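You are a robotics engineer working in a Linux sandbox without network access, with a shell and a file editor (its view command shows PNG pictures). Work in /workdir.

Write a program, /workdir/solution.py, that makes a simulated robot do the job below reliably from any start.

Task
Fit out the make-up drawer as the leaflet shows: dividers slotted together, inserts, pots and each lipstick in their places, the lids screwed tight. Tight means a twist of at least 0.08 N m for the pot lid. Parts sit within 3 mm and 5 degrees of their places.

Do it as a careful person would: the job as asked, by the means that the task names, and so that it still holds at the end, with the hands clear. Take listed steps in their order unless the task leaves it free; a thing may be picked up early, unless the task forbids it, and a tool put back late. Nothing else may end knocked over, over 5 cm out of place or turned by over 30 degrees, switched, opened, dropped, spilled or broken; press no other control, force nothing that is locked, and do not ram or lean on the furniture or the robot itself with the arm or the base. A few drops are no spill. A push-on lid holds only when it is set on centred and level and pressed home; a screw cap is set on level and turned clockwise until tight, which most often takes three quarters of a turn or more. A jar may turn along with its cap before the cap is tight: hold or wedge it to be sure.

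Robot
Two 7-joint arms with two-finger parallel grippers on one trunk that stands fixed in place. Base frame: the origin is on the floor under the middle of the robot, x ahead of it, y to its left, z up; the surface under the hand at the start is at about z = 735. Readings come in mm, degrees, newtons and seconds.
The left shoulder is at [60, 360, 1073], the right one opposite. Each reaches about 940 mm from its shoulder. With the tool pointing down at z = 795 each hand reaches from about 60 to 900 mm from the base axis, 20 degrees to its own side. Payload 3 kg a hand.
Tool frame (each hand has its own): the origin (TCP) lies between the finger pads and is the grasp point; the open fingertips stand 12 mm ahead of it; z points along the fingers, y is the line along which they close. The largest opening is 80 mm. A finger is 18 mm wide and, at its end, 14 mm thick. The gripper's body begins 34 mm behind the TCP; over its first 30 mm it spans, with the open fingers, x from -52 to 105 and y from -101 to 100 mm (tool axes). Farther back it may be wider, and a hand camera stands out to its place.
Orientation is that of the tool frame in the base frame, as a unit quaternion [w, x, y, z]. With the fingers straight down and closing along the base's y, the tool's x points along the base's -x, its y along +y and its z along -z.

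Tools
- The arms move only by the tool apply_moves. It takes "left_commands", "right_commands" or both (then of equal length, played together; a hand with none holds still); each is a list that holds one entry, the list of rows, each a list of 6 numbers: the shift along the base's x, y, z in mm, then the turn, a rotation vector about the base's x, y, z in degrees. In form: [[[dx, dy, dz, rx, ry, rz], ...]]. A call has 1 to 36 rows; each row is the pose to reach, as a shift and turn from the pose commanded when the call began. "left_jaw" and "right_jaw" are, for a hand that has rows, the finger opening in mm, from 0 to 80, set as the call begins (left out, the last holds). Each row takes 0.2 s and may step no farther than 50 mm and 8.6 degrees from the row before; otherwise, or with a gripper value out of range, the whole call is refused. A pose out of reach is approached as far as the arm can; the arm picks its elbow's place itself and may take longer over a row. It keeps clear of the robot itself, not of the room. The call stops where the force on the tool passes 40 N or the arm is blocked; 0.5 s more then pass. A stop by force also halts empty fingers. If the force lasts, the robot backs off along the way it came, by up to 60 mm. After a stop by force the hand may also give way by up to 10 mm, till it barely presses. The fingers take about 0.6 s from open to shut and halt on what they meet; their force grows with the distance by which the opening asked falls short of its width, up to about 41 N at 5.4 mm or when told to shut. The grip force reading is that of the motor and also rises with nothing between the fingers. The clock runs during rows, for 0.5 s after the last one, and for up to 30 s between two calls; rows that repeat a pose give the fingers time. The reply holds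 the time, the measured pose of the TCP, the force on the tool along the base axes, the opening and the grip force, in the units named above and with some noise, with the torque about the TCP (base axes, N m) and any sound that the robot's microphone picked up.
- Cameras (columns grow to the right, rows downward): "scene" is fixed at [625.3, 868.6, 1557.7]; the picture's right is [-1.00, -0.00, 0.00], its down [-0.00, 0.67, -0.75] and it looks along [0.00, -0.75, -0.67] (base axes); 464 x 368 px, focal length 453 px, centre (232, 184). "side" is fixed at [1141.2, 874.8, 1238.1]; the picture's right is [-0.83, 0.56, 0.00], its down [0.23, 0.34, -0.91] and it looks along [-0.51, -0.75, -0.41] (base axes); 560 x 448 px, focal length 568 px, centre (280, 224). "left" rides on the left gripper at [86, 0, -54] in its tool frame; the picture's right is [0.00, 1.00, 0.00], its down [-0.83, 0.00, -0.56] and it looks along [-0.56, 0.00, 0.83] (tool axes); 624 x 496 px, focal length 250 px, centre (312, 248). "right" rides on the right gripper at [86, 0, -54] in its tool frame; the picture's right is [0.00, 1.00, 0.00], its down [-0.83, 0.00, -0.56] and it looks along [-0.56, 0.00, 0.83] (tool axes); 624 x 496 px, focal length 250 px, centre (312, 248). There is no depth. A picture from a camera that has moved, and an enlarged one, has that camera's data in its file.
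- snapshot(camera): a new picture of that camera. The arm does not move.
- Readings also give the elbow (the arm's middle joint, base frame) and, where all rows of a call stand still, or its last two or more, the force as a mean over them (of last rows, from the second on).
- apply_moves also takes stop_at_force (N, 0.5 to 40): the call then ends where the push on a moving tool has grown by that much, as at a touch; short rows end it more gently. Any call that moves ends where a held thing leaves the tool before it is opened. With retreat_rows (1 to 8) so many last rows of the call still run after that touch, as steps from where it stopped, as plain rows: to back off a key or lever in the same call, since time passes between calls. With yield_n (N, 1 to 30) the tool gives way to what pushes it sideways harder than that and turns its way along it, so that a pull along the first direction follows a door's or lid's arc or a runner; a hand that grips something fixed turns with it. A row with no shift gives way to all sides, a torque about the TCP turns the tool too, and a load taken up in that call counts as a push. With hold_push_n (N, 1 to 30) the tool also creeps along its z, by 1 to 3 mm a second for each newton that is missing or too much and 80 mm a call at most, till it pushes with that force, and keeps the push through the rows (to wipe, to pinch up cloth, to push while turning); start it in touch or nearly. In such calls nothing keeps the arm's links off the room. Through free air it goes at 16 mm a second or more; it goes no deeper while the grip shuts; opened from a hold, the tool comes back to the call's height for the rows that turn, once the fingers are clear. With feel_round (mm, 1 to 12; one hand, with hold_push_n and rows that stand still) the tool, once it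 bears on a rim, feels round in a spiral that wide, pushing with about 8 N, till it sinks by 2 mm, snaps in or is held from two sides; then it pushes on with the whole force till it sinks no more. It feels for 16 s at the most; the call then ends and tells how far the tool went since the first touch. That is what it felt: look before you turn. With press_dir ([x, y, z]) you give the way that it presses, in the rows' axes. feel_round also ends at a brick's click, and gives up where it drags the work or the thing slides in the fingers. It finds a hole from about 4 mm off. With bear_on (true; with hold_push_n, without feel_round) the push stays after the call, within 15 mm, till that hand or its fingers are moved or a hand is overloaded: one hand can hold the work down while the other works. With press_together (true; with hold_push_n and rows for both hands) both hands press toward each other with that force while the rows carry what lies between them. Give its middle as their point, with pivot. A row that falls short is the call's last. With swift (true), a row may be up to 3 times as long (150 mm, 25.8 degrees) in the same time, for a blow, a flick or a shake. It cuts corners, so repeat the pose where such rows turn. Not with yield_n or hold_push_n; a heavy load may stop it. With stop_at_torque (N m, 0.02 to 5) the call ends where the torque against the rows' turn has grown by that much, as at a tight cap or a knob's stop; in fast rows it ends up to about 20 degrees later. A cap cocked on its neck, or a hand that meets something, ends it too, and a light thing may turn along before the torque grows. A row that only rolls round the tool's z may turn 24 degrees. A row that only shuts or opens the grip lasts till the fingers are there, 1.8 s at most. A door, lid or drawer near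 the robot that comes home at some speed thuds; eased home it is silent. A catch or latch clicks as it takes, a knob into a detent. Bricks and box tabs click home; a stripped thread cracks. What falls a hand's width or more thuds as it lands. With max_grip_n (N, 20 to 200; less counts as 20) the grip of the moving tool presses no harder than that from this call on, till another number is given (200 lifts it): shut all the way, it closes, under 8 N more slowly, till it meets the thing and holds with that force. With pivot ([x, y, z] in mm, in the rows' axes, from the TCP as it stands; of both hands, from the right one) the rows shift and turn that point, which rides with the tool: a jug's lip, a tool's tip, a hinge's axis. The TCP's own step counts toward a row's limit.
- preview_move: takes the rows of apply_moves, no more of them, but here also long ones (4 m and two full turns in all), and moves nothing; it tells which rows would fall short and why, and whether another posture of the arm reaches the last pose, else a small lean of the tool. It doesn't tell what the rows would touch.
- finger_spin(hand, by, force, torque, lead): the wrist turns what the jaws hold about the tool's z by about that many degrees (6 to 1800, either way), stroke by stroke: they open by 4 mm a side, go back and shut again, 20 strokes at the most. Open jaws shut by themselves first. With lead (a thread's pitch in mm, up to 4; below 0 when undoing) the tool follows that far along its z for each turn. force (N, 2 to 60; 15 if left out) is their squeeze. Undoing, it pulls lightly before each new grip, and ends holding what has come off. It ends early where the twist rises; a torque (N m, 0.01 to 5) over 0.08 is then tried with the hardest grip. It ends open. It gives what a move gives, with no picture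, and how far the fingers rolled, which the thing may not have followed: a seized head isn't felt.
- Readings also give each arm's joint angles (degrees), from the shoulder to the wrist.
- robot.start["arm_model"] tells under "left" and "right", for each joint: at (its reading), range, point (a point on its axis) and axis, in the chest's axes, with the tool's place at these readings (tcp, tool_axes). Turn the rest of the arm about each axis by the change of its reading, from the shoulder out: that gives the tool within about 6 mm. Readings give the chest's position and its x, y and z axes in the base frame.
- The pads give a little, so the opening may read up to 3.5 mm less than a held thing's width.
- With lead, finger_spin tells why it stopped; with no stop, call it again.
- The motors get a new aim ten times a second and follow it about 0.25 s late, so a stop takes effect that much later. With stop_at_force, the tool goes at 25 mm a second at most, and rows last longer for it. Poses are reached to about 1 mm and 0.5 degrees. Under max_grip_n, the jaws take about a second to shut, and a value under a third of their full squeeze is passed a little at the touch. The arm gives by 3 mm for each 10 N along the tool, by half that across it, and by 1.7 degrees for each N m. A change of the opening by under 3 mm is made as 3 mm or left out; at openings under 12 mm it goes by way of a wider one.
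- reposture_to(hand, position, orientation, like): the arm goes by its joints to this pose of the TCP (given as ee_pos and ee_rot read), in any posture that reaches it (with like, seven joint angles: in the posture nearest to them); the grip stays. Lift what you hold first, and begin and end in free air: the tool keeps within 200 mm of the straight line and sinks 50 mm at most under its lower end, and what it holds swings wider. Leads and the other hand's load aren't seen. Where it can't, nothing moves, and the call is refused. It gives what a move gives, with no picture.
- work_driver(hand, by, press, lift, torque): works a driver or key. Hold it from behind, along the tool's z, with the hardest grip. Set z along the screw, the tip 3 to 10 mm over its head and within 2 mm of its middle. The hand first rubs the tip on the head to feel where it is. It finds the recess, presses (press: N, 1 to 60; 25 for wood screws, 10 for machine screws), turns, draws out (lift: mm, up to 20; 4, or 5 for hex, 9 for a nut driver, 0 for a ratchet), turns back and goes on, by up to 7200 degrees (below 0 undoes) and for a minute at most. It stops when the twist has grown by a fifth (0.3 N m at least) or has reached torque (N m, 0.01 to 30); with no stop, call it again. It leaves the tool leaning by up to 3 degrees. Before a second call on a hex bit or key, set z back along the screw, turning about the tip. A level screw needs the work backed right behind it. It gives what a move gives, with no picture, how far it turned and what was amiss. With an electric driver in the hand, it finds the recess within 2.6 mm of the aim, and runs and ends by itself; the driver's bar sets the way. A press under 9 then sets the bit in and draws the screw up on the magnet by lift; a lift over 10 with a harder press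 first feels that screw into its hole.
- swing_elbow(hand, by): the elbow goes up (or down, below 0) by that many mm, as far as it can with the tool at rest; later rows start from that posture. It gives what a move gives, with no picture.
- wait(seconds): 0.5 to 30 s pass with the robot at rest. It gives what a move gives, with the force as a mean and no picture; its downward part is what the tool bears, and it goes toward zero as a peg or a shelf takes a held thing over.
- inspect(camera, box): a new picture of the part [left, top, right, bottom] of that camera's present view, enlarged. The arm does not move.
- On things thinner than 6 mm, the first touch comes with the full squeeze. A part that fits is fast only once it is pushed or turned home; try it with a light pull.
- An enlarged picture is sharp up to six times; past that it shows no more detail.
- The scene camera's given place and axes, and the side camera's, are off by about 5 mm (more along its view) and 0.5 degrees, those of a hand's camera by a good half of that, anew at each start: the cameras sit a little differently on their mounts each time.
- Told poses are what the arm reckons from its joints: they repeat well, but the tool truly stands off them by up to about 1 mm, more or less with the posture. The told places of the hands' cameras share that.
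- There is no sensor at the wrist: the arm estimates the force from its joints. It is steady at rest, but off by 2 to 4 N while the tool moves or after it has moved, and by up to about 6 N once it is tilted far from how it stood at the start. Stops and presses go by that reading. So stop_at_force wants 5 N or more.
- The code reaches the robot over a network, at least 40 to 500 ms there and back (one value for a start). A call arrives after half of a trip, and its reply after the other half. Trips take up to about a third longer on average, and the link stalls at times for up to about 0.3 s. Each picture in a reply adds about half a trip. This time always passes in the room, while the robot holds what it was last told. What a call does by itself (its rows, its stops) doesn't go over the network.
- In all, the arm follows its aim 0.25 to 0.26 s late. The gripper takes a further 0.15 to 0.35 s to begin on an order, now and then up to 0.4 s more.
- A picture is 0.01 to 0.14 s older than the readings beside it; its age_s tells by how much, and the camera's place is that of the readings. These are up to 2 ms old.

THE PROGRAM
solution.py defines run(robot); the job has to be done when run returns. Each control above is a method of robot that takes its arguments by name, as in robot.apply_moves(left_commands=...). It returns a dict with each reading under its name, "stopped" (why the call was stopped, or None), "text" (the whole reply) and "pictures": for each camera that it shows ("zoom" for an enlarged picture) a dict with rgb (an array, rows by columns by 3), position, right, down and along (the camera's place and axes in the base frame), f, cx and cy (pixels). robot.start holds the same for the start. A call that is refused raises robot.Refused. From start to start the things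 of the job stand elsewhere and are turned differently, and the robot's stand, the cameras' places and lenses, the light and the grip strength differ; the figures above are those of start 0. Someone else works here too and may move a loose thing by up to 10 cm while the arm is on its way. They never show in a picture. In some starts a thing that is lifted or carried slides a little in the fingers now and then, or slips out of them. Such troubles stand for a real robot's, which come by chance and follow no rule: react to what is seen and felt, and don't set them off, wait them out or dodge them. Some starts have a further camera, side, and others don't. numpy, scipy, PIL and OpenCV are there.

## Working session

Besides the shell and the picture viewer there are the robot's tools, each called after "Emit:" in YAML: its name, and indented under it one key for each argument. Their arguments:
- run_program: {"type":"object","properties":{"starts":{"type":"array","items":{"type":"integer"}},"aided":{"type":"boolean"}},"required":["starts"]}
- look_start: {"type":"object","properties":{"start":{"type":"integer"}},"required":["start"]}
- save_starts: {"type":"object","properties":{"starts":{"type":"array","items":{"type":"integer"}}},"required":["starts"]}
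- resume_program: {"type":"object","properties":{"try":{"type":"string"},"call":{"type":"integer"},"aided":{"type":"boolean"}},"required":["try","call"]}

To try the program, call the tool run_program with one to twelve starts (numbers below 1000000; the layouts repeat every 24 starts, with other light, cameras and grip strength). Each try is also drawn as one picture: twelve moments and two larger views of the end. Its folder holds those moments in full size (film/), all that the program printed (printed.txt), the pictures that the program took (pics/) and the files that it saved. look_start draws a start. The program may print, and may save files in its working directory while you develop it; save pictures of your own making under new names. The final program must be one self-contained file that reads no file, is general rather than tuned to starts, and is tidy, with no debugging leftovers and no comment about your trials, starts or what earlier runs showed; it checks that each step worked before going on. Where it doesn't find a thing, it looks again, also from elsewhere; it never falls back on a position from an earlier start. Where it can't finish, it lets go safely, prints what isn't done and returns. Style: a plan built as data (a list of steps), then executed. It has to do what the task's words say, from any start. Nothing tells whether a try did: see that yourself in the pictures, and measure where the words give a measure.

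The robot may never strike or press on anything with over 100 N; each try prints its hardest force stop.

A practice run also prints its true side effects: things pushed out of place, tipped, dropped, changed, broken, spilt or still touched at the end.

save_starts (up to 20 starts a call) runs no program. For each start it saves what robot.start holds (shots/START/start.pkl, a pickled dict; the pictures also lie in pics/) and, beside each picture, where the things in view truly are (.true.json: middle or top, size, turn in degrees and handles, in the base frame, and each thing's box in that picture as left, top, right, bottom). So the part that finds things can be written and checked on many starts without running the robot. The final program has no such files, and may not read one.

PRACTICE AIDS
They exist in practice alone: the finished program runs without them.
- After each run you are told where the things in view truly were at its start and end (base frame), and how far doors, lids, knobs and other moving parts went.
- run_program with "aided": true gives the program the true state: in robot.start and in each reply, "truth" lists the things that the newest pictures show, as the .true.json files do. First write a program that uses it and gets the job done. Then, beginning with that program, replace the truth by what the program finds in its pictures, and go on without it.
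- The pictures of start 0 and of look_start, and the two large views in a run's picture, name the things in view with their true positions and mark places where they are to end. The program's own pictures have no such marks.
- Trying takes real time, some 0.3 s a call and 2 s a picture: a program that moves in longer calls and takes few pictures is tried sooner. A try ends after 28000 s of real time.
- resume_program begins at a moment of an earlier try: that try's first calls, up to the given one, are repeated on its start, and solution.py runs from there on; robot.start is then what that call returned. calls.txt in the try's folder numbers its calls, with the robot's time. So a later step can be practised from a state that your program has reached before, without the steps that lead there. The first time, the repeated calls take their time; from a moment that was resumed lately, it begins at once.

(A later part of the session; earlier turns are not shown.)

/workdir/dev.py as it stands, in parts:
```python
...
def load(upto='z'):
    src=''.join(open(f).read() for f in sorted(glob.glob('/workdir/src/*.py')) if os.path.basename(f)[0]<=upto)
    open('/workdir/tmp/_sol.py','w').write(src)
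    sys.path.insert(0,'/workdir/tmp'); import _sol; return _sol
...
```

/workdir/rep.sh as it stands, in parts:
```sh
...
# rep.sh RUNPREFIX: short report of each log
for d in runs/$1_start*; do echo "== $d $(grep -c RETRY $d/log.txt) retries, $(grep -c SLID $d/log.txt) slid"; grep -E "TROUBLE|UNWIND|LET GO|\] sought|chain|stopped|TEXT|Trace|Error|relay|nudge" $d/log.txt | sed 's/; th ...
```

```bash
cd /workdir; awk -F'[][/]' '$2>=236' runs/059_start50/log.txt | grep -v -E "watch|\] host |miss |elbow" | sed 's/; the commanded pose.*//; s/(the readings.*//' | cut -c1-190 | head -150
```

```text
[241/60] LET GO short divider [ 764.47 -547.49   18.99]
[242/60] #### STEP 3 left short divider fit_in cpu 62 MB 342 386
[254/64] sought short divider 0.96 419 tilt 120 lean 30 [13.09  4.03 18.82] in drawer [-218.92   44.61   19.1 ] in rack [ -1.79 -21.24  18.11]
[255/64] way short divider right cost 0. at [-87.5   -0.69  14.43] pitch 0 stretch [701] 34.87 None None
[255/64] chain 11.45 [('right', array([ 0.,  1., -1.]), array([-88.,  -1.,  14.]), 0), ('left', array([1., 0., 0.]), array([96.,  0., 14.]), 0), ('right', array([0., 0., 1.]), array([12., -0
[257/65] relook short divider [-0.16 -0.17  0.2   0.13 -0.02  0.04] 0.99 134
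[259/66]   short right [-0.15  0.12 -0.13] [2.63 1.72 0.06]
[261/67] relook short divider [ 0.24  0.03 -0.31 -0.1  -0.03 -0.04] 1. 125
[263/67] grip short divider [  0.65  -1.72 -26.04   0.5   -0.09  -0.13]
[265/67] TROUBLE left short divider the fingers did not get hold of the short divider
[266/67] #### STEP 3 left short divider fit_in cpu 79 MB 386 437
[270/68] way short divider right cost 0. at [-87.5   -0.69  14.43] pitch 0 stretch [701] 34.87 None None
[270/68] chain 13.44 [('right', array([ 0.,  1., -1.]), array([-88.,  -1.,  14.]), 0), ('left', array([1., 0., 0.]), array([96.,  0., 14.]), 0), ('right', array([0., 0., 1.]), array([12., -0
[272/69] relook short divider [ 8.13 -0.38  0.52  0.17  0.5  -0.09] 0.99 133
[275/71] relook short divider [-0.2   0.07 -0.19 -0.1  -0.05 -0.04] 0.98 126
[277/71] grip short divider [ -0.39  -2.27 -27.85   0.09  -0.03  -0.25]
[279/71] TROUBLE left short divider the fingers did not get hold of the short divider
[280/71] #### STEP 3 left short divider fit_in cpu 84 MB 386 456
[284/72] way short divider right cost 1.1 at [12.  -0.  23.3] pitch 0 stretch [624, 506] 13. 13 15.
[286/73] relook short divider [-12.14  -0.05  -0.     0.    -0.     0.04] 0.79 165
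[289/75] relook short divider [-0.01 -0.07 -0.   -0.    0.    0.04] 0.96 164
[291/75] grip short divider [-0.44 -0.1  -0.38  0.05 -0.04 -0.01]
[299/76] rim 0.01 [-1.4 -0.7  0.8]
[302/78] load  [ 0.   -1.29  0.03 -0.13 -0.01  0.04] 0.83 0.58 316 3.4
[302/78] groove [-0.   -0.32  0.    0.   -0.   -0.09] 1. 116
[305/78] down 31.5 [ 0.31  0.05 31.5  -0.01  0.01  0.09] [-1.6 -0.8  0.2]
[305/78] RETRY
[306/78] TROUBLE left short divider the short divider did not go in
[311/79]   short right [-0.23  0.4  -0.02] [ 2.8   1.13 -0.09]
[314/79] rim 0.8 [-1.3  0.   1.2]
[317/81] load  [ 0.    0.01  0.05 -0.1  -0.02 -0.  ] 0.84 0.62 336 3.4
[320/81] down 8.22 [0.71 0.51 8.22 0.07 0.16 0.07] [-1.5  0.3  0.9]
[320/81] RETRY
[327/82] rim 0.25 [-1.6  0.2  1.1]
[330/84] load  [ 0.   -0.07  0.08  0.07 -0.01  0.01] 0.83 0.61 336 3.4
[333/84] down 8.03 [ 0.31  0.42  8.03 -0.07  0.21  0.06] [-2.  -0.2  1.2]
[333/84] RETRY
[341/85] rim -0.1 [-1.7 -1.4  0.3]
[344/87] load  [ 0.   -0.03  0.06  0.04 -0.02 -0.01] 0.83 0.62 336 3.4
[347/87] down 8.34 [ 0.85  0.01  8.34  0.04  0.09 -0.01] [-1.3 -0.5  0.7]
[347/87] RETRY
[353/87] LET GO short divider [ 728.74 -542.37   19.09]
[354/87] #### STEP 3 left short divider fit_in cpu 92 MB 386 560
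[365/90]   short right [ 0.15 -0.05 -0.14] [-1.72  2.59  0.6 ]
[367/91] sought short divider 0.91 424 tilt 90 lean 0 [11.96  3.71 21.08] in drawer [-182.46   37.     21.3 ] in rack [ -1.5  -57.24  20.63]
[368/91] way short divider right cost 0. at [-87.5   6.3  14. ] pitch 0 stretch [671] 33. None None
[368/91] chain 11.34 [('right', array([0., 1., 0.]), array([-88.,   6.,  14.]), 0), ('left', array([1., 0., 0.]), array([96.,  0., 14.]), 0), ('right', array([0., 0., 1.]), array([12., -0., 
[370/92] relook short divider [-0.13  0.   -0.22 -1.01 -0.11  0.  ] 1. 125
[372/93]   short right [-0.07  0.1   0.26] [ 3.42  1.15 -0.22]
[374/94] relook short divider [ 0.23 -0.03 -0.13 -0.02  0.02 -0.01] 0.98 124
[376/94] grip short divider [-1.02  1.1   0.29 -0.06  0.12 -0.24]
[380/96] load SLID [-0.01 -0.3   0.37  0.   -0.08  0.81] 0.46 0.27 [-0.13 -0.92 -4.99  0.1  -6.36 -1.42] 0.84 0.52 141 27.
[385/96] meeting [ 320. -360.  885.] [-0.45  0.41 -0.79] [-0.25 -0.86 -0.44]
[387/98] load SLID [-0.    0.38 -0.08  0.02  0.   -0.34] 0.61 0.5 [ 0.08 -0.16  3.66  0.02  3.78  0.21] 0.78 0.59 170 27.
[391/99] offered [-2.89 -2.54 -0.01  0.12  0.03 -0.02] 0.36 182
[395/99] TROUBLE left short divider the short divider is not to be seen in the right hand
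[403/99] LET GO short divider [ 728.95 -542.13   23.11]
[404/99] #### STEP 3 left short divider fit_in cpu 116 MB 398 657
[416/103] sought short divider 0.96 419 tilt 120 lean 30 [-1.    2.08 18.91] in drawer [-183.51   34.89   18.88] in rack [ -1.57 -56.47  18.46]
[417/103] way short divider right cost 0. at [-87.5   -0.69  14.43] pitch 0 stretch [667] 30.87 None None
[417/103] chain 11.07 [('right', array([ 0.,  1., -1.]), array([-88.,  -1.,  14.]), 0), ('left', array([1., 0., 0.]), array([96.,  0., 14.]), 0), ('right', array([0., 0., 1.]), array([12., -
[419/104] relook short divider [ 0.16  0.01 -0.08 -0.06 -0.05  0.01] 0.99 77
[422/106] relook short divider [-0.2   0.01  0.03  0.04  0.01  0.02] 0.96 73
[424/106] grip short divider [  2.67   0.   -15.43  -0.35  -0.02   0.22]
[426/106] TROUBLE left short divider the fingers did not get hold of the short divider
[427/106] #### STEP 3 left short divider fit_in cpu 133 MB 425 707
[431/107] way short divider right cost 0. at [-87.5   -0.69  14.43] pitch 0 stretch [667] 30.87 None None
[431/107] chain 13.06 [('right', array([ 0.,  1., -1.]), array([-88.,  -1.,  14.]), 0), ('left', array([1., 0., 0.]), array([96.,  0., 14.]), 0), ('right', array([0., 0., 1.]), array([12., -
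[433/108] relook short divider [ 1.29  0.4   1.06  0.42  0.18 -0.08] 1. 135
[436/110] relook short divider [ 0.15  0.1  -0.   -0.26 -0.03 -0.05] 0.99 124
[438/110] grip short divider [ 0.16 -0.66 -9.38  0.11 -0.15  0.01]
[440/110] TROUBLE left short divider the fingers did not get hold of the short divider
[441/110] #### STEP 3 left short divider fit_in cpu 140 MB 425 734
[445/111] way short divider right cost 1.47 at [-12.    0.   23.3] pitch 0 stretch [668, 499] 13. 13 15.
[447/112] relook short divider [ 5.48 -0.25 -0.    0.   -0.    0.02] 0.78 162
[449/113]   short right [-0.3  -0.31 -0.01] [-1.36  3.07  0.44]
[451/114] relook short divider [ 0.08 -0.13  0.    0.   -0.   -0.04] 0.71 154
[453/114] grip short divider [-0.49 -0.28 -0.19 -0.09  0.17  0.19]
[461/115] rim 0.21 [-1.3  1.4  1.3]
[464/117] load  [ 0.   -1.46  0.02  0.05  0.02 -0.03] 0.81 0.62 332 3.4
[464/117] groove [ 0.   -0.19  0.    0.    0.    0.06] 1. 83
[467/117] down 0.75 [-0.36 -0.57  0.75  0.15  0.11 -0.09] [-0.8 -0.5  1.8]
[473/118] pressed 0.08
[476/120] check short divider [-0.    0.11  0.18 -0.    0.01  0.  ] 1. 132
[476/120] == mark s4
[476/120] #### STEP 4 middle short divider fit_in cpu 150 MB 425 793
[477/120] way short divider right cost 0. at [-87.5   -0.69  14.43] pitch 0 stretch [698] 30.87 None None
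[477/120] chain 16.57 [('right', array([ 0.,  1., -1.]), array([-88.,  -1.,  14.]), 0), ('left', array([1., 0., 0.]), array([96.,  0., 14.]), 0), ('right', array([0., 0., 1.]), array([12., -
[480/121] relook short divider [ 0.83  2.18  0.73 -3.5   0.49 -1.12] 0.89 168
[482/122]   short right [ 0.04  0.32 -0.33] [ 2.74  1.81 -0.29]
[484/123] relook short divider [-0.38 -0.56  0.38 -0.73  0.06  0.14] 0.89 162
[486/123] grip short divider [-0.64 -1.09 -3.33  0.11  0.03 -0.18]
[488/123]   short right [-0.04  0.04  0.18] [-0.81 -0.72 -3.69]
[489/123] TROUBLE middle short divider the fingers did not get hold of the short divider
[490/123] #### STEP 4 middle short divider fit_in cpu 156 MB 425 818
[494/124] way short divider right cost 0. at [88.79 11.81 14.  ] pitch -8 stretch [704] 42. None None
[494/124] chain 15.8 [('right', array([0., 1., 0.]), array([89., 12., 14.]), -7), ('left', array([-1.,  0.,  0.]), array([-96.,   0.,  14.]), 0), ('right', array([0., 0., 1.]), array([12., -
[498/125] relook short divider [ 3.08 -2.57 -0.9   1.09 -0.29  1.47] 0.88 117
[501/127] relook short divider [ 0.03  1.06 -0.    3.94  0.02 -0.16] 0.82 91
[503/127] grip short divider [ 0.05  3.96 -9.51  1.46 -0.35  0.28]
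[505/127]   short right [ 0.51 -1.3  -0.27] [-7.78 -0.62 -4.54]
[506/127]   short right [ 0.51 -1.3  -0.27] [-8.88 -0.32 -4.14]
[507/127]   short right [ 0.39 -1.13 -0.  ] [-8.28 -0.22 -2.84]
[507/127] TROUBLE middle short divider the right arm fell short
[508/127] #### STEP 4 middle short divider fit_in cpu 161 MB 425 842
[513/128] way short divider right cost 0. at [-87.5   -0.69  14.43] pitch 0 stretch [668] 28.87 None None
[513/128] chain 16.07 [('right', array([ 0.,  1., -1.]), array([-88.,  -1.,  14.]), 0), ('left', array([1., 0., 0.]), array([96.,  0., 14.]), 0), ('right', array([0., 0., 1.]), array([12., -
[515/129] relook short divider [-0.12 -1.44 -1.9   0.37 -0.46  0.36] 0.94 169
[517/130]   short right [ 0.21  0.13 -0.  ] [2.93 1.96 0.16]
[519/131] relook short divider [ 0.23  0.05 -0.35  0.44  0.02 -0.02] 0.98 158
[521/131] grip short divider [ 0.42 -0.84 -9.03  0.35 -0.08 -0.13]
[523/131] TROUBLE middle short divider the fingers did not get hold of the short divider
[524/131] #### STEP 4 middle short divider fit_in cpu 168 MB 425 865
[528/132] way short divider right cost 0. at [-87.5   -0.69  14.43] pitch 0 stretch [667] 34.87 None None
[528/132] chain 15.66 [('right', array([ 0.,  1., -1.]), array([-88.,  -1.,  14.]), 0), ('left', array([1., 0., 0.]), array([96.,  0., 14.]), 0), ('right', array([0., 0., 1.]), array([12., -
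[530/133] relook short divider [ 0.73  0.43  1.77 -0.55  0.32 -0.11] 0.95 169
[533/135] relook short divider [-1.96  0.85 -0.27 -3.5  -0.22 -0.54] 0.93 153
[533/135] TROUBLE middle short divider the fingers have no room around the short divider
[534/135] #### STEP 4 middle short divider fit_in cpu 175 MB 425 889
[538/136] way short divider right cost 0. at [87.5 10.8 14. ] pitch 0 stretch [684] 31. None None
[538/136] chain 16.88 [('right', array([0., 1., 0.]), array([88., 11., 14.]), 0), ('left', array([-1.,  0.,  0.]), array([-96.,   0.,  14.]), 0), ('right', array([0., 0., 1.]), array([12., -
[542/137] relook short divider [ 1.71 -0.3  -0.06 -0.4   0.14  0.21] 0.98 81
[545/139] relook short divider [ 0.39 -0.39  0.2   3.52 -0.09  0.35] 1. 74
[547/139] grip short divider [ -0.57  -0.27 -13.84   0.5    0.31  -0.26]
[549/139] TROUBLE middle short divider the fingers did not get hold of the short divider
[550/139] #### STEP 4 middle short divider fit_in cpu 183 MB 425 909
[554/140] nudge short divider [-6.1  24.25  0.  ]
[560/140] rub right 0 0 6 off [-0.8  -0.15] [-2.5 -1.1  6.9]
[571/143] sought short divider 0.87 421 tilt 90 lean 0 [  5.09 -12.88  21.36] in drawer [-216.69   21.34   21.07] in rack [  0.7  -21.96  20.57]
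[572/143] way short divider right cost 0. at [ -0.  -10.8  14. ] pitch 0 stretch [651] 37. None None
[572/143] chain 8.79 [('right', array([ 0., -1.,  0.]), array([ -0., -11.,  14.]), 0), ('left', array([-1.,  0.,  0.]), array([-96.,   0.,  14.]), 0), ('right', array([0., 0., 1.]), array([1
[574/144] relook short divider [-0.04  0.53  0.19  2.36  0.05 -0.05] 0.99 143
[577/146] relook short divider [ 0.1  -0.07 -0.13  0.27 -0.02  0.01] 0.99 120
[578/146] grip short divider [ 2.26  0.65 -1.74  0.17  0.    0.28]
[581/146] TROUBLE middle short divider the fingers did not get hold of the short divider
[582/146] #### STEP 4 middle short divider fit_in cpu 201 MB 434 953
[586/147] way short divider right cost 0. at [ -0.  -10.8  14. ] pitch 0 stretch [643] 37. None None
[586/147] chain 10.76 [('right', array([ 0., -1.,  0.]), array([ -0., -11.,  14.]), 0), ('left', array([-1.,  0.,  0.]), array([-96.,   0.,  14.]), 0), ('right', array([0., 0., 1.]), array([
[588/148] relook short divider [  1.66  -0.12  23.75 178.5    0.35  -3.96] 0.52 130
[590/149]   short right [-17.96 -29.81 -33.34] [-2.06  1.82 24.84]
[591/149]   short right [-12.04 -85.32 -66.16] [-2.23  1.54 56.85]
[592/149]   short right [-11.93 -85.4  -65.99] [-2.32  0.71 57.23]
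[592/149] TROUBLE middle short divider the right arm fell short
[593/149] #### STEP 4 middle short divider fit_in cpu 205 MB 434 965
[597/150] way short divider right cost 0. at [-21.88  10.8   14.  ] pitch 0 stretch [635] 37. None None
[597/150] chain 11.34 [('right', array([0., 1., 0.]), array([-22.,  11.,  14.]), 0), ('left', array([1., 0., 0.]), array([96.,  0., 14.]), 0), ('right', array([0., 0., 1.]), array([-12.,   0
[599/151] relook short divider [ 0.08 -1.31  0.02 -6.26  0.1   0.09] 0.65 178
[602/153] relook short divider [ 0.31 -0.23 -0.58 -0.13 -0.93  0.06] 0.55 127
[604/153] grip short divider [ 2.31  0.15 -5.48  0.1  -0.18 -0.15]
[606/153] TROUBLE middle short divider the fingers did not get hold of the short divider
```

```bash
cd /workdir; awk -F'[][/]' '$2>=606' runs/059_start50/log.txt | grep -v -E "watch|\] host |miss |elbow" | sed 's/; the commanded pose.*//; s/(the readings.*//' | cut -c1-200 | head -90; cat t48.py | head -60
```

```text
[606/153] TROUBLE middle short divider the fingers did not get hold of the short divider
[607/153] == mark s5
[607/153] #### STEP 5 right short divider fit_in cpu 211 MB 434 980
[608/153] way short divider right cost 0. at [-0.  10.8 14. ] pitch 0 stretch [666] 37. None None
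[608/153] chain 13.39 [('right', array([0., 1., 0.]), array([-0., 11., 14.]), 0), ('left', array([-1.,  0.,  0.]), array([-96.,   0.,  14.]), 0), ('right', array([0., 0., 1.]), array([12., -0., 23.]),
[610/154] relook short divider [ 0.19 -1.    0.02 -6.32  0.81  0.17] 0.61 172
[613/156] relook short divider [-0.31  1.47 -1.7   2.65  0.34 -0.12] 0.58 125
[615/156] grip short divider [ 1.23 -0.24 -5.58 -0.24 -0.1  -0.17]
[617/156] TROUBLE right short divider the fingers did not get hold of the short divider
[618/156] #### STEP 5 right short divider fit_in cpu 217 MB 434 993
[622/157] way short divider right cost 0. at [87.5   3.13 15.95] pitch 0 stretch [641] 30.87 None None
[622/157] chain 14.37 [('right', array([0., 1., 1.]), array([88.,  3., 16.]), 0), ('left', array([-1.,  0.,  0.]), array([-96.,   0.,  14.]), 0), ('right', array([0., 0., 1.]), array([12., -0., 23.]),
[625/158] relook short divider [ 0.12  0.63 -4.36 -7.89 -0.23 -0.45] 0.62 102
[627/159]   short right [-0.19 -0.02  0.07] [-1.11  3.09 -1.3 ]
[629/160] relook short divider [ -0.67  -5.58   5.47 -27.2    2.38   1.92] 0.52 86
[631/160] grip short divider [ 3.23 -5.78 -2.99 -2.98  0.15  0.75]
[633/160]   short right [ 0.88 -2.68 -0.21] [-11.77   0.73 -24.49]
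[634/160]   short right [ 0.79 -2.2  -0.37] [-12.47   1.73 -20.99]
[635/160]   short right [ 0.73 -2.29 -0.36] [-12.47   1.23 -17.69]
[635/160] TROUBLE right short divider the right arm fell short
[636/160] #### STEP 5 right short divider fit_in cpu 224 MB 434 1013
[639/161] nudge short divider [  6.3  -24.19   0.  ]
[645/161] rub right 0 0 6 off [-1.1   0.69] [-1.9  1.9  6.3]
[656/164] sought short divider 0.94 439 tilt 120 lean 30 [-0.31 13.68 18.67] in drawer [-188.7    43.82   18.52] in rack [ 17.9  -53.67  17.9 ]
[665/167] sought short divider 0.87 421 tilt 90 lean 0 [  5.67 -11.31  21.35] in drawer [-221.88   34.65   21.23] in rack [  5.65 -21.95  20.57]
[666/167] way short divider right cost 0. at [-87.5   -0.69  14.43] pitch 0 stretch [678] 39.87 None None
[666/167] chain 9.63 [('right', array([ 0.,  1., -1.]), array([-88.,  -1.,  14.]), 0), ('left', array([1., 0., 0.]), array([96.,  0., 14.]), 0), ('right', array([0., 0., 1.]), array([12., -0., 23.]), 
[668/168] relook short divider [-0.07  0.07 -0.08  0.18 -0.03 -0.01] 0.99 78
[671/170] relook short divider [-0.08 -0.01  0.21 -0.05  0.03  0.01] 1. 74
[673/170] grip short divider [ 2.29  0.72 -7.93 -0.24 -0.1  -0.15]
[675/170] TROUBLE right short divider the fingers did not get hold of the short divider
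[676/170] #### STEP 5 right short divider fit_in cpu 260 MB 451 1096
[680/171] way short divider right cost 0. at [-87.5   -0.69  14.43] pitch 0 stretch [679] 39.87 None None
[680/171] chain 11.64 [('right', array([ 0.,  1., -1.]), array([-88.,  -1.,  14.]), 0), ('left', array([1., 0., 0.]), array([96.,  0., 14.]), 0), ('right', array([0., 0., 1.]), array([12., -0., 23.]),
[682/172] relook short divider [ 1.27 -1.06  0.32  0.28 -0.47 -0.43] 0.97 78
[685/174] relook short divider [ 0.02  0.25 -0.22 -0.07  0.14  0.21] 0.99 75
[687/174] grip short divider [ 1.42 -0.23 -8.31 -0.24 -0.03 -0.07]
[689/174] TROUBLE right short divider the fingers did not get hold of the short divider
[690/174] #### STEP 5 right short divider fit_in cpu 266 MB 451 1115
[694/175] way short divider right cost 0. at [ -0.  -10.8  14. ] pitch 0 stretch [660] 37. None None
[694/175] chain 8.57 [('right', array([ 0., -1.,  0.]), array([ -0., -11.,  14.]), 0), ('left', array([-1.,  0.,  0.]), array([-96.,   0.,  14.]), 0), ('right', array([0., 0., 1.]), array([-12.,   0.,
[696/176] relook short divider [ 0.51  0.5   2.84  2.01  2.53 -0.27] 0.44 123
[696/176] TROUBLE right short divider not where it was: short divider
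[697/176] #### STEP 5 right short divider fit_in cpu 270 MB 451 1126
[709/180] sought short divider 0.87 454 tilt 90 lean 0 [ 7.42  0.88 21.37] in drawer [-229.06   34.26   21.07] in rack [  3.83 -14.22  20.58]
[710/180] way short divider right cost 0. at [-0.  10.8 14. ] pitch 0 stretch [667] 42. None None
[710/180] chain 8.37 [('right', array([0., 1., 0.]), array([-0., 11., 14.]), 0), ('left', array([-1.,  0.,  0.]), array([-96.,   0.,  14.]), 0), ('right', array([0., 0., 1.]), array([12., -0., 23.]), 
[712/181] relook short divider [-0.48 -0.49 -0.15 -1.48 -0.03 -0.08] 0.97 131
[714/182]   short right [-0.1  0.  -0.3] [3.33 0.88 0.28]
[716/183] relook short divider [ 0.35 -0.01  0.14 -0.32 -0.    0.04] 0.99 125
[717/183] grip short divider [-0.   -2.49 -0.32 -0.01  0.01 -0.19]
[721/185] load SLID [ 0.   -1.35  0.44 -0.02 -0.14 -0.08] 0.8 0.57 [ 1.39 -1.36  0.65  0.04 -0.1  -0.09] 0.91 0.61 334 26.7
[727/185] meeting [ 320. -420.  870.] [-0.3   0.52 -0.8 ] [ 0.4  -0.69 -0.6 ]
[729/187] load  [-0.    0.01 -0.02  0.05  0.02 -0.  ] 0.87 0.58 338 26.7
[733/188] offered [ 3.62 -2.48 -0.07 -0.12  0.89  0.13] 0.71 198
[735/189] offered [-2.87 -0.25 -0.69  0.11 -0.72  0.62] 0.75 220
[737/189] grip short divider [-0.01  0.38  1.04  0.2  -0.1  -0.17]
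[743/191] load SLID [ 0.    0.79  0.13 -0.82 -0.21  0.57] 0.38 0.24 [ 0.72 -2.27  0.61  0.16  0.02  0.19] 0.87 0.51 480 3.5
[755/191] TROUBLE right short divider the hands cannot meet to pass on the short divider
[760/191] LET GO short divider [ 330.51 -411.91   90.38]
[760/191] #### STEP 5 right short divider fit_in cpu 289 MB 451 1194
[769/193] sought short divider 0.98 207 tilt 111 lean 21 [-17.49  44.06  38.61] in drawer [ 244.87 -157.     37.78] in rack [-289.84 -432.7    37.73]
[773/193] way short divider left cost 0. at [-24.3    9.06  11.4 ] pitch 26 stretch [597] 42.02 None None
[773/193] chain 7.27 [('left', array([ 0.,  1., -0.]), array([-24.,   9.,  11.]), 21), ('right', array([0., 0., 1.]), array([12., -0., 23.]), 0)]
[776/194] relook short divider [-4.04  3.5   0.02 -2.47  0.04 -0.45] 0.74 168
[779/196] relook short divider [ 3.99 -4.72  0.94 -7.76  0.14  0.54] 0.93 163
[781/196] grip short divider [-1.01 -1.14 -0.95  0.06 -0.34  0.18]
[784/196] TROUBLE right short divider the fingers did not get hold of the short divider
[785/196] #### STEP 5 right short divider fit_in cpu 297 MB 451 1222
[793/197] way short divider left cost 0. at [-24.85   8.71  14.  ] pitch 26 stretch [596] 42. None None
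[793/197] chain 8.22 [('left', array([0., 1., 0.]), array([-25.,   9.,  14.]), 21), ('right', array([0., 0., 1.]), array([12., -0., 23.]), 0)]
[796/198] relook short divider [-4.37  1.79 -6.96  7.63  0.39 -3.17] 0.94 171
[799/200] relook short divider [-0.02  0.4   0.24  1.87 -0.13 -0.34] 0.97 124
[801/200] grip short divider [ 0.15  0.38  0.14  0.04 -0.06  0.12]
[805/202] load  [ 0.   -2.02 -0.17  0.02 -0.04 -0.14] 0.82 0.52 286 26.9
[808/202]   short left [ 25.06 -65.89 -42.74] [-179.99  -61.3     0.59]
[809/202]   short left [ 25.07 -65.98 -42.59] [-180.19  -61.3     0.49]
[810/202]   short left [ 25.07 -65.98 -42.59] [-180.19  -61.3     0.49]
[810/202] UNWIND left
[811/202]   short left [0. 0. 0.] [   0.     0.  -183.5]
[812/202]   short left [0. 0. 0.] [   0.     0.  -183.5]
[813/202]   short left [0. 0. 0.] [   0.     0.  -183.5]
[816/202] TROUBLE right short divider it found no way there; nothing moved
[824/202] LET GO short divider [ 315.91 -366.4    44.  ]
[825/202] == mark s33
[825/202] #### STEP 33 drawer look_over cpu 302 MB 451 1256
[837/205] FINAL back long divider [0.44 0.01 0.09] 0.94 408 [ 0.3  -0.02 -0.06]
[837/205] FINAL front long divider [-0.13 -0.16  0.05] 0.95 409 [ 0.3  -0.13 -0.02]
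[837/205] FINAL left short divider [-0.    0.32 -0.01] 1. 252 [ 0.42  0.49 -0.06]
[837/205] == mark end
"""offline: what would carry() do for dividers in assorted fallen poses"""
from dev import *; S=load(); import time
import builtins; builtins.log=S.log=lambda *a: print("   ",*a) if a[0] in("nudge",) else None
V=False
d,view,scene=load_rec(S,sys.argv[1]); S.log=builtins.log
S.Arm.reaches=lambda s,w: True; S.Scene.park=lambda s,a: None
class Done(Exception): pass
def stop(s,*a,**k): raise Done()
S.Scene.travel=stop
frame,twist=S.frame,S.twist
for mark,slot in (('s1',35),('s1',70),('s3',0),('s3',-35),('s3',-70)):
  for name,local in (('trough+',frame(0,slot+20.7,18.6)@twist([0,0,0,-59,0,0])),('trough-',frame(0,slot-20.7,18.6)@twist([0,0,0,59,0,0])),('upright',frame(0,slot+12,24)),('flat rib',frame(0,slot+4,20.5)@twist([0,0,0,90,0,0]))):
    sc=scene(mark)
    for a in sc.arms: a.pose=a.parking
    t=[t for t in sc.riders(sc.rack) if abs(t.local[1,3]-slot)<1][0]
    t.carrier=None; t.pose=sc.rack.pose@local@frame(z=-14)
    place=sc.place_of([s for s in S.PLAN if s.kind is t.kind][0]); t0=time.time()
    w=sc.choose(t,place); r='direct'
    if not w:
        try: r=sc.relay(t,place)
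        except Done: r='relay'
        if not r:
            c=sc.chain(t,place); r=c and f'chain{len(c)}'
        if not r:
            V=True
            try: sc.draw_out(t)
            except Done: r='nudge'
            except S.Trouble as e: r='NONE '+str(e)
            V=False
    print(t.kind.name,slot,name,r,round(time.time()-t0,1))
    if r.startswith('NONE') and len(sys.argv)>2:
        self=sc; thing=t; apply,raised,norm=S.apply,S.raised,np.linalg.norm
        skin, middle = apply(raised(thing.pose, 1), thing.shape.skin[0]), apply(thing.pose, thing.shape.middle)[:2]
        top=[*middle, skin[norm(skin[:, :2] - middle, axis=1) < 16, 2].max() - 1]
        room = min(self.clearance(skin, thing), 0) - 0.5
        for dd in (-70,-45,-25,25,45,70):
            shift=thing.pose[:3,0]*dd; path, end = np.linspace(0, shift, 25)[:, None], frame(*shift) @ thing.pose
            print('     ',dd,round(room,1),round(self.clearance(np.vstack(skin + path), thing),1),bool(self.reach_down([top],thing,shift)),any(self.first_grips(thing, end)))
```

```bash
cd /workdir; cat dev.py | head -60; cat > t54.py <<'EOF'
import pickle,glob,numpy as np
rows=[]
for f in sorted(glob.glob('runs/0[456]*_start*/rec.pkl')):
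    try: d=pickle.load(open(f,'rb'))
    except Exception: continue
    for r in d['rec']:
        if not r['state']: continue
        i=r['side']=='right'; sh=r['state']['arms'][i]['shoulder']; t=r['tool']
        fl=t[:3,3]-207*t[:3,2]-sh; az=np.degrees(np.arctan2(fl[1],fl[0]))*(-1 if i else 1)
        rows.append((az,np.hypot(*fl[:2]),fl[2],t[0,3],t[1,3],f,r['call']))
rows.sort()
az=np.array([r[0] for r in rows]); print(np.percentile(az,[0,.1,1,5,50,95,99,100]))
last=None
for r in rows[:120]:
    if (r[5],round(r[0]/2))!=last: print([round(x) for x in r[:5]],r[5][5:-8],r[6])
    last=(r[5],round(r[0]/2))
EOF
python3 t54.py | head -60
```

```text
import glob,sys,pickle,os
def load(upto='z'):
    src=''.join(open(f).read() for f in sorted(glob.glob('/workdir/src/*.py')) if os.path.basename(f)[0]<=upto)
    open('/workdir/tmp/_sol.py','w').write(src)
    sys.path.insert(0,'/workdir/tmp'); import _sol; return _sol
import numpy as np, cv2
np.set_printoptions(precision=2,suppress=True,linewidth=200)
def overlay(S,view,items,others=()):
    im=np.ascontiguousarray(view.rgb[...,::-1]).copy()
    for shape,pose in items:
        pr=S.Probe(view,shape,pose,1.0,others)
        if not pr.count: continue
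        m,ok=pr.peaks(1.0)
        for uv,mm,o,sc in zip(pr.uv,m,ok,pr.scale):
            cv2.circle(im,tuple((uv*16).round().astype(int)),12,(0,255,0) if o and abs(mm/sc)<np.hypot(.45,.5/sc) else (0,0,255),-1,cv2.LINE_AA,4)
    return im
def load_views(S,path):
    out=[]
    for d in pickle.load(open(path,'rb')):
        T=d['told']; v=S.View(dict(rgb=d['rgb'],position=T[:3,3],right=T[:3,0],down=T[:3,1],along=T[:3,2],f=d['f'],cx=d['centre'][0]+.5,cy=d['centre'][1]+.5)); v.blockers=[(S.hand_shape(d['width']),d['tool'])]
        v.side=d['side']; out.append(v)
    return out
def calib(S,V,s,quiet=True):
    D=S.spot_drawer(S.View(pickle.load(open(f'/workdir/shots/{s%24}/start.pkl','rb'))['pictures']['scene'])).pose
    D=S.levelled(D,735)
    for side in ('left','right'):
        W=[v for v in V if v.side==side]
        if not W: continue
        f,m=S.calibrate(W,D)
        if not quiet: print(s,side,len(W),f.pose[:3,3],round(S.yaw_of(f.pose),2),round(f.score,2),S.untwist(m))
        D=f.pose; w=S.white_of(W,D)
        for v in W: v.white=w
    return D
def mkview(S,d):
    T=d['told']; v=S.View(dict(rgb=d['rgb'],position=T[:3,3],right=T[:3,0],down=T[:3,1],along=T[:3,2],f=d['f'],cx=d['centre'][0]+.5,cy=d['centre'][1]+.5),None,d['white'])
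    v.pose=d['pose']; v.blockers=[(S.hand_shape(d['width']),d['tool'])]; v.tool=d['tool']; return v
def load_survey(S,path):
    d=pickle.load(open(path,'rb')); return [mkview(S,x) for x in d['views']],d['drawer'],d['leaflet']
def load_rec(S,run):
    ns=S.__dict__
    if 'restore' not in ns:
        cwd=os.getcwd(); os.chdir('/workdir/tmp'); exec(open('/workdir/x_dev.py').read(),ns); os.chdir(cwd)
        ns['log']=lambda *a: print(*[np.round(x,2) if isinstance(x,(np.ndarray,float)) else x for x in a])
    d=pickle.load(open(f'/workdir/runs/{run}/rec.pkl','rb'))
    def view(i):
        r=dict(d['rec'][i]); r['rgb']=cv2.imdecode(r['jpg'],1); v=mkview(S,r); v.side=r['side']; return v
    def scene(i):
        st=d['rec'][i]['state'] if isinstance(i,int) else d['marks'][i][1]
        return S.restore(getattr(S,'Job',S.Handler),None,st)
    return d,view,scene
def draw(S,sc,v,names=None):
    im=np.ascontiguousarray(v.rgb[...,::-1]).copy()
    for t in sc.things:
        if names and not any(n in t.kind.name for n in names): continue
        pr=S.Probe(v,t.shape,t.pose,1.0,sc.bodies(t))
        if not pr.count: continue
        m,ok=pr.peaks(1.0)
        for uv,mm,o,s_ in zip(pr.uv,m,ok,pr.scale):
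            cv2.circle(im,tuple((uv*16).round().astype(int)),14,(0,255,0) if o and abs(mm/s_)<np.hypot(.45,.5/s_) else (0,0,255),-1,cv2.LINE_AA,4)
    return im
[-77.93496556 -73.13485872 -58.94260622 -43.38177203 -22.17449278
  18.92113105  37.13148872 100.47462533]
[-78, 532, 22, 254, -304] 059_start50 733
[-77, 666, -86, 296, -345] 059_start50 804
[-76, 744, 41, 326, 374] 055_start18 79
[-76, 743, 41, 326, 374] 051_start18 74
[-76, 743, 41, 326, 373] 045_start18 74
[-75, 746, 41, 331, 377] 056_start42 77
[-75, 656, -31, 285, -351] 059_start50 796
[-75, 768, 61, 338, 407] 055_start38 78
[-73, 684, 178, 298, 310] 051_start18 208
[-73, 683, 179, 298, 310] 045_start18 6
[-73, 685, 179, 298, 311] 051_start18 128
[-73, 684, 179, 298, 310] 055_start18 10
[-73, 683, 179, 299, 310] 051_start18 248
[-73, 656, -29, 292, -349] 059_start50 776
[-73, 682, 179, 299, 309] 051_start18 290
[-73, 769, 1, 370, 401] 055_start36 79
[-72, 693, 180, 311, 315] 056_start42 10
[-72, 652, -73, 289, -345] 059_start50 779
[-72, 713, -65, 350, 386] 046_start19 1003
[-72, 704, 60, 348, -358] 059_start50 81
[-72, 704, 61, 349, -358] 062_start50 79
[-72, 705, 61, 350, -359] 041_start26 75
[-71, 776, 60, 389, 397] 062_start54 77
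[-71, 778, 60, 391, 398] 046_start30 75
[-71, 762, 0, 389, 389] 046_start19 75
[-71, 768, 1, 393, 393] 056_start43 78
[-70, 628, -64, 366, -349] 042_start26 979
[-68, 579, -114, 305, -353] 042_start26 613
[-67, 771, 74, 399, 363] 055_start18 76
[-67, 771, 74, 400, 363] 045_start18 71
[-67, 769, 75, 399, 363] 051_start18 71
[-67, 775, 75, 403, 366] 056_start42 74
[-64, 372, -44, 301, -28] 045_start15 486
[-64, 774, -59, 299, -356] 042_start26 898
[-64, 599, -92, 419, -183] 045_start16 492
[-63, 455, -61, 294, -88] 062_start55 378
[-63, 454, -61, 294, -87] 062_start55 374
[-63, 454, -13, 294, -86] 046_start31 535
[-63, 453, -14, 294, -87] 062_start55 371
[-62, 456, -61, 294, -88] 046_start31 537
[-62, 552, -9, 318, -128] 056_start41 456
[-62, 551, -9, 318, -127] 045_start17 372
[-62, 552, -57, 318, -128] 056_start41 459
[-62, 552, -57, 318, -128] 045_start17 375
[-62, 512, -71, 304, -90] 062_start53 590
[-62, 647, -93, 464, -222] 047_start34 458
[-61, 511, -22, 307, -88] 047_start29 629
[-61, 510, -22, 305, -89] 062_start53 587
[-61, 648, -43, 466, -222] 047_start34 455
[-61, 510, -22, 305, -88] 062_start53 588
[-61, 648, -43, 466, -222] 047_start34 456
[-61, 738, -66, 485, 354] 046_start19 1015
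[-61, 742, -95, 489, 354] 046_start19 1024
[-61, 414, -27, 302, -29] 056_start39 460
[-61, 731, 244, 419, 277] 055_start36 15
[-60, 694, 180, 424, -280] 062_start50 17
[-60, 757, 53, 454, 337] 055_start36 83
[-60, 422, -56, 263, -31] 062_start58 328
```

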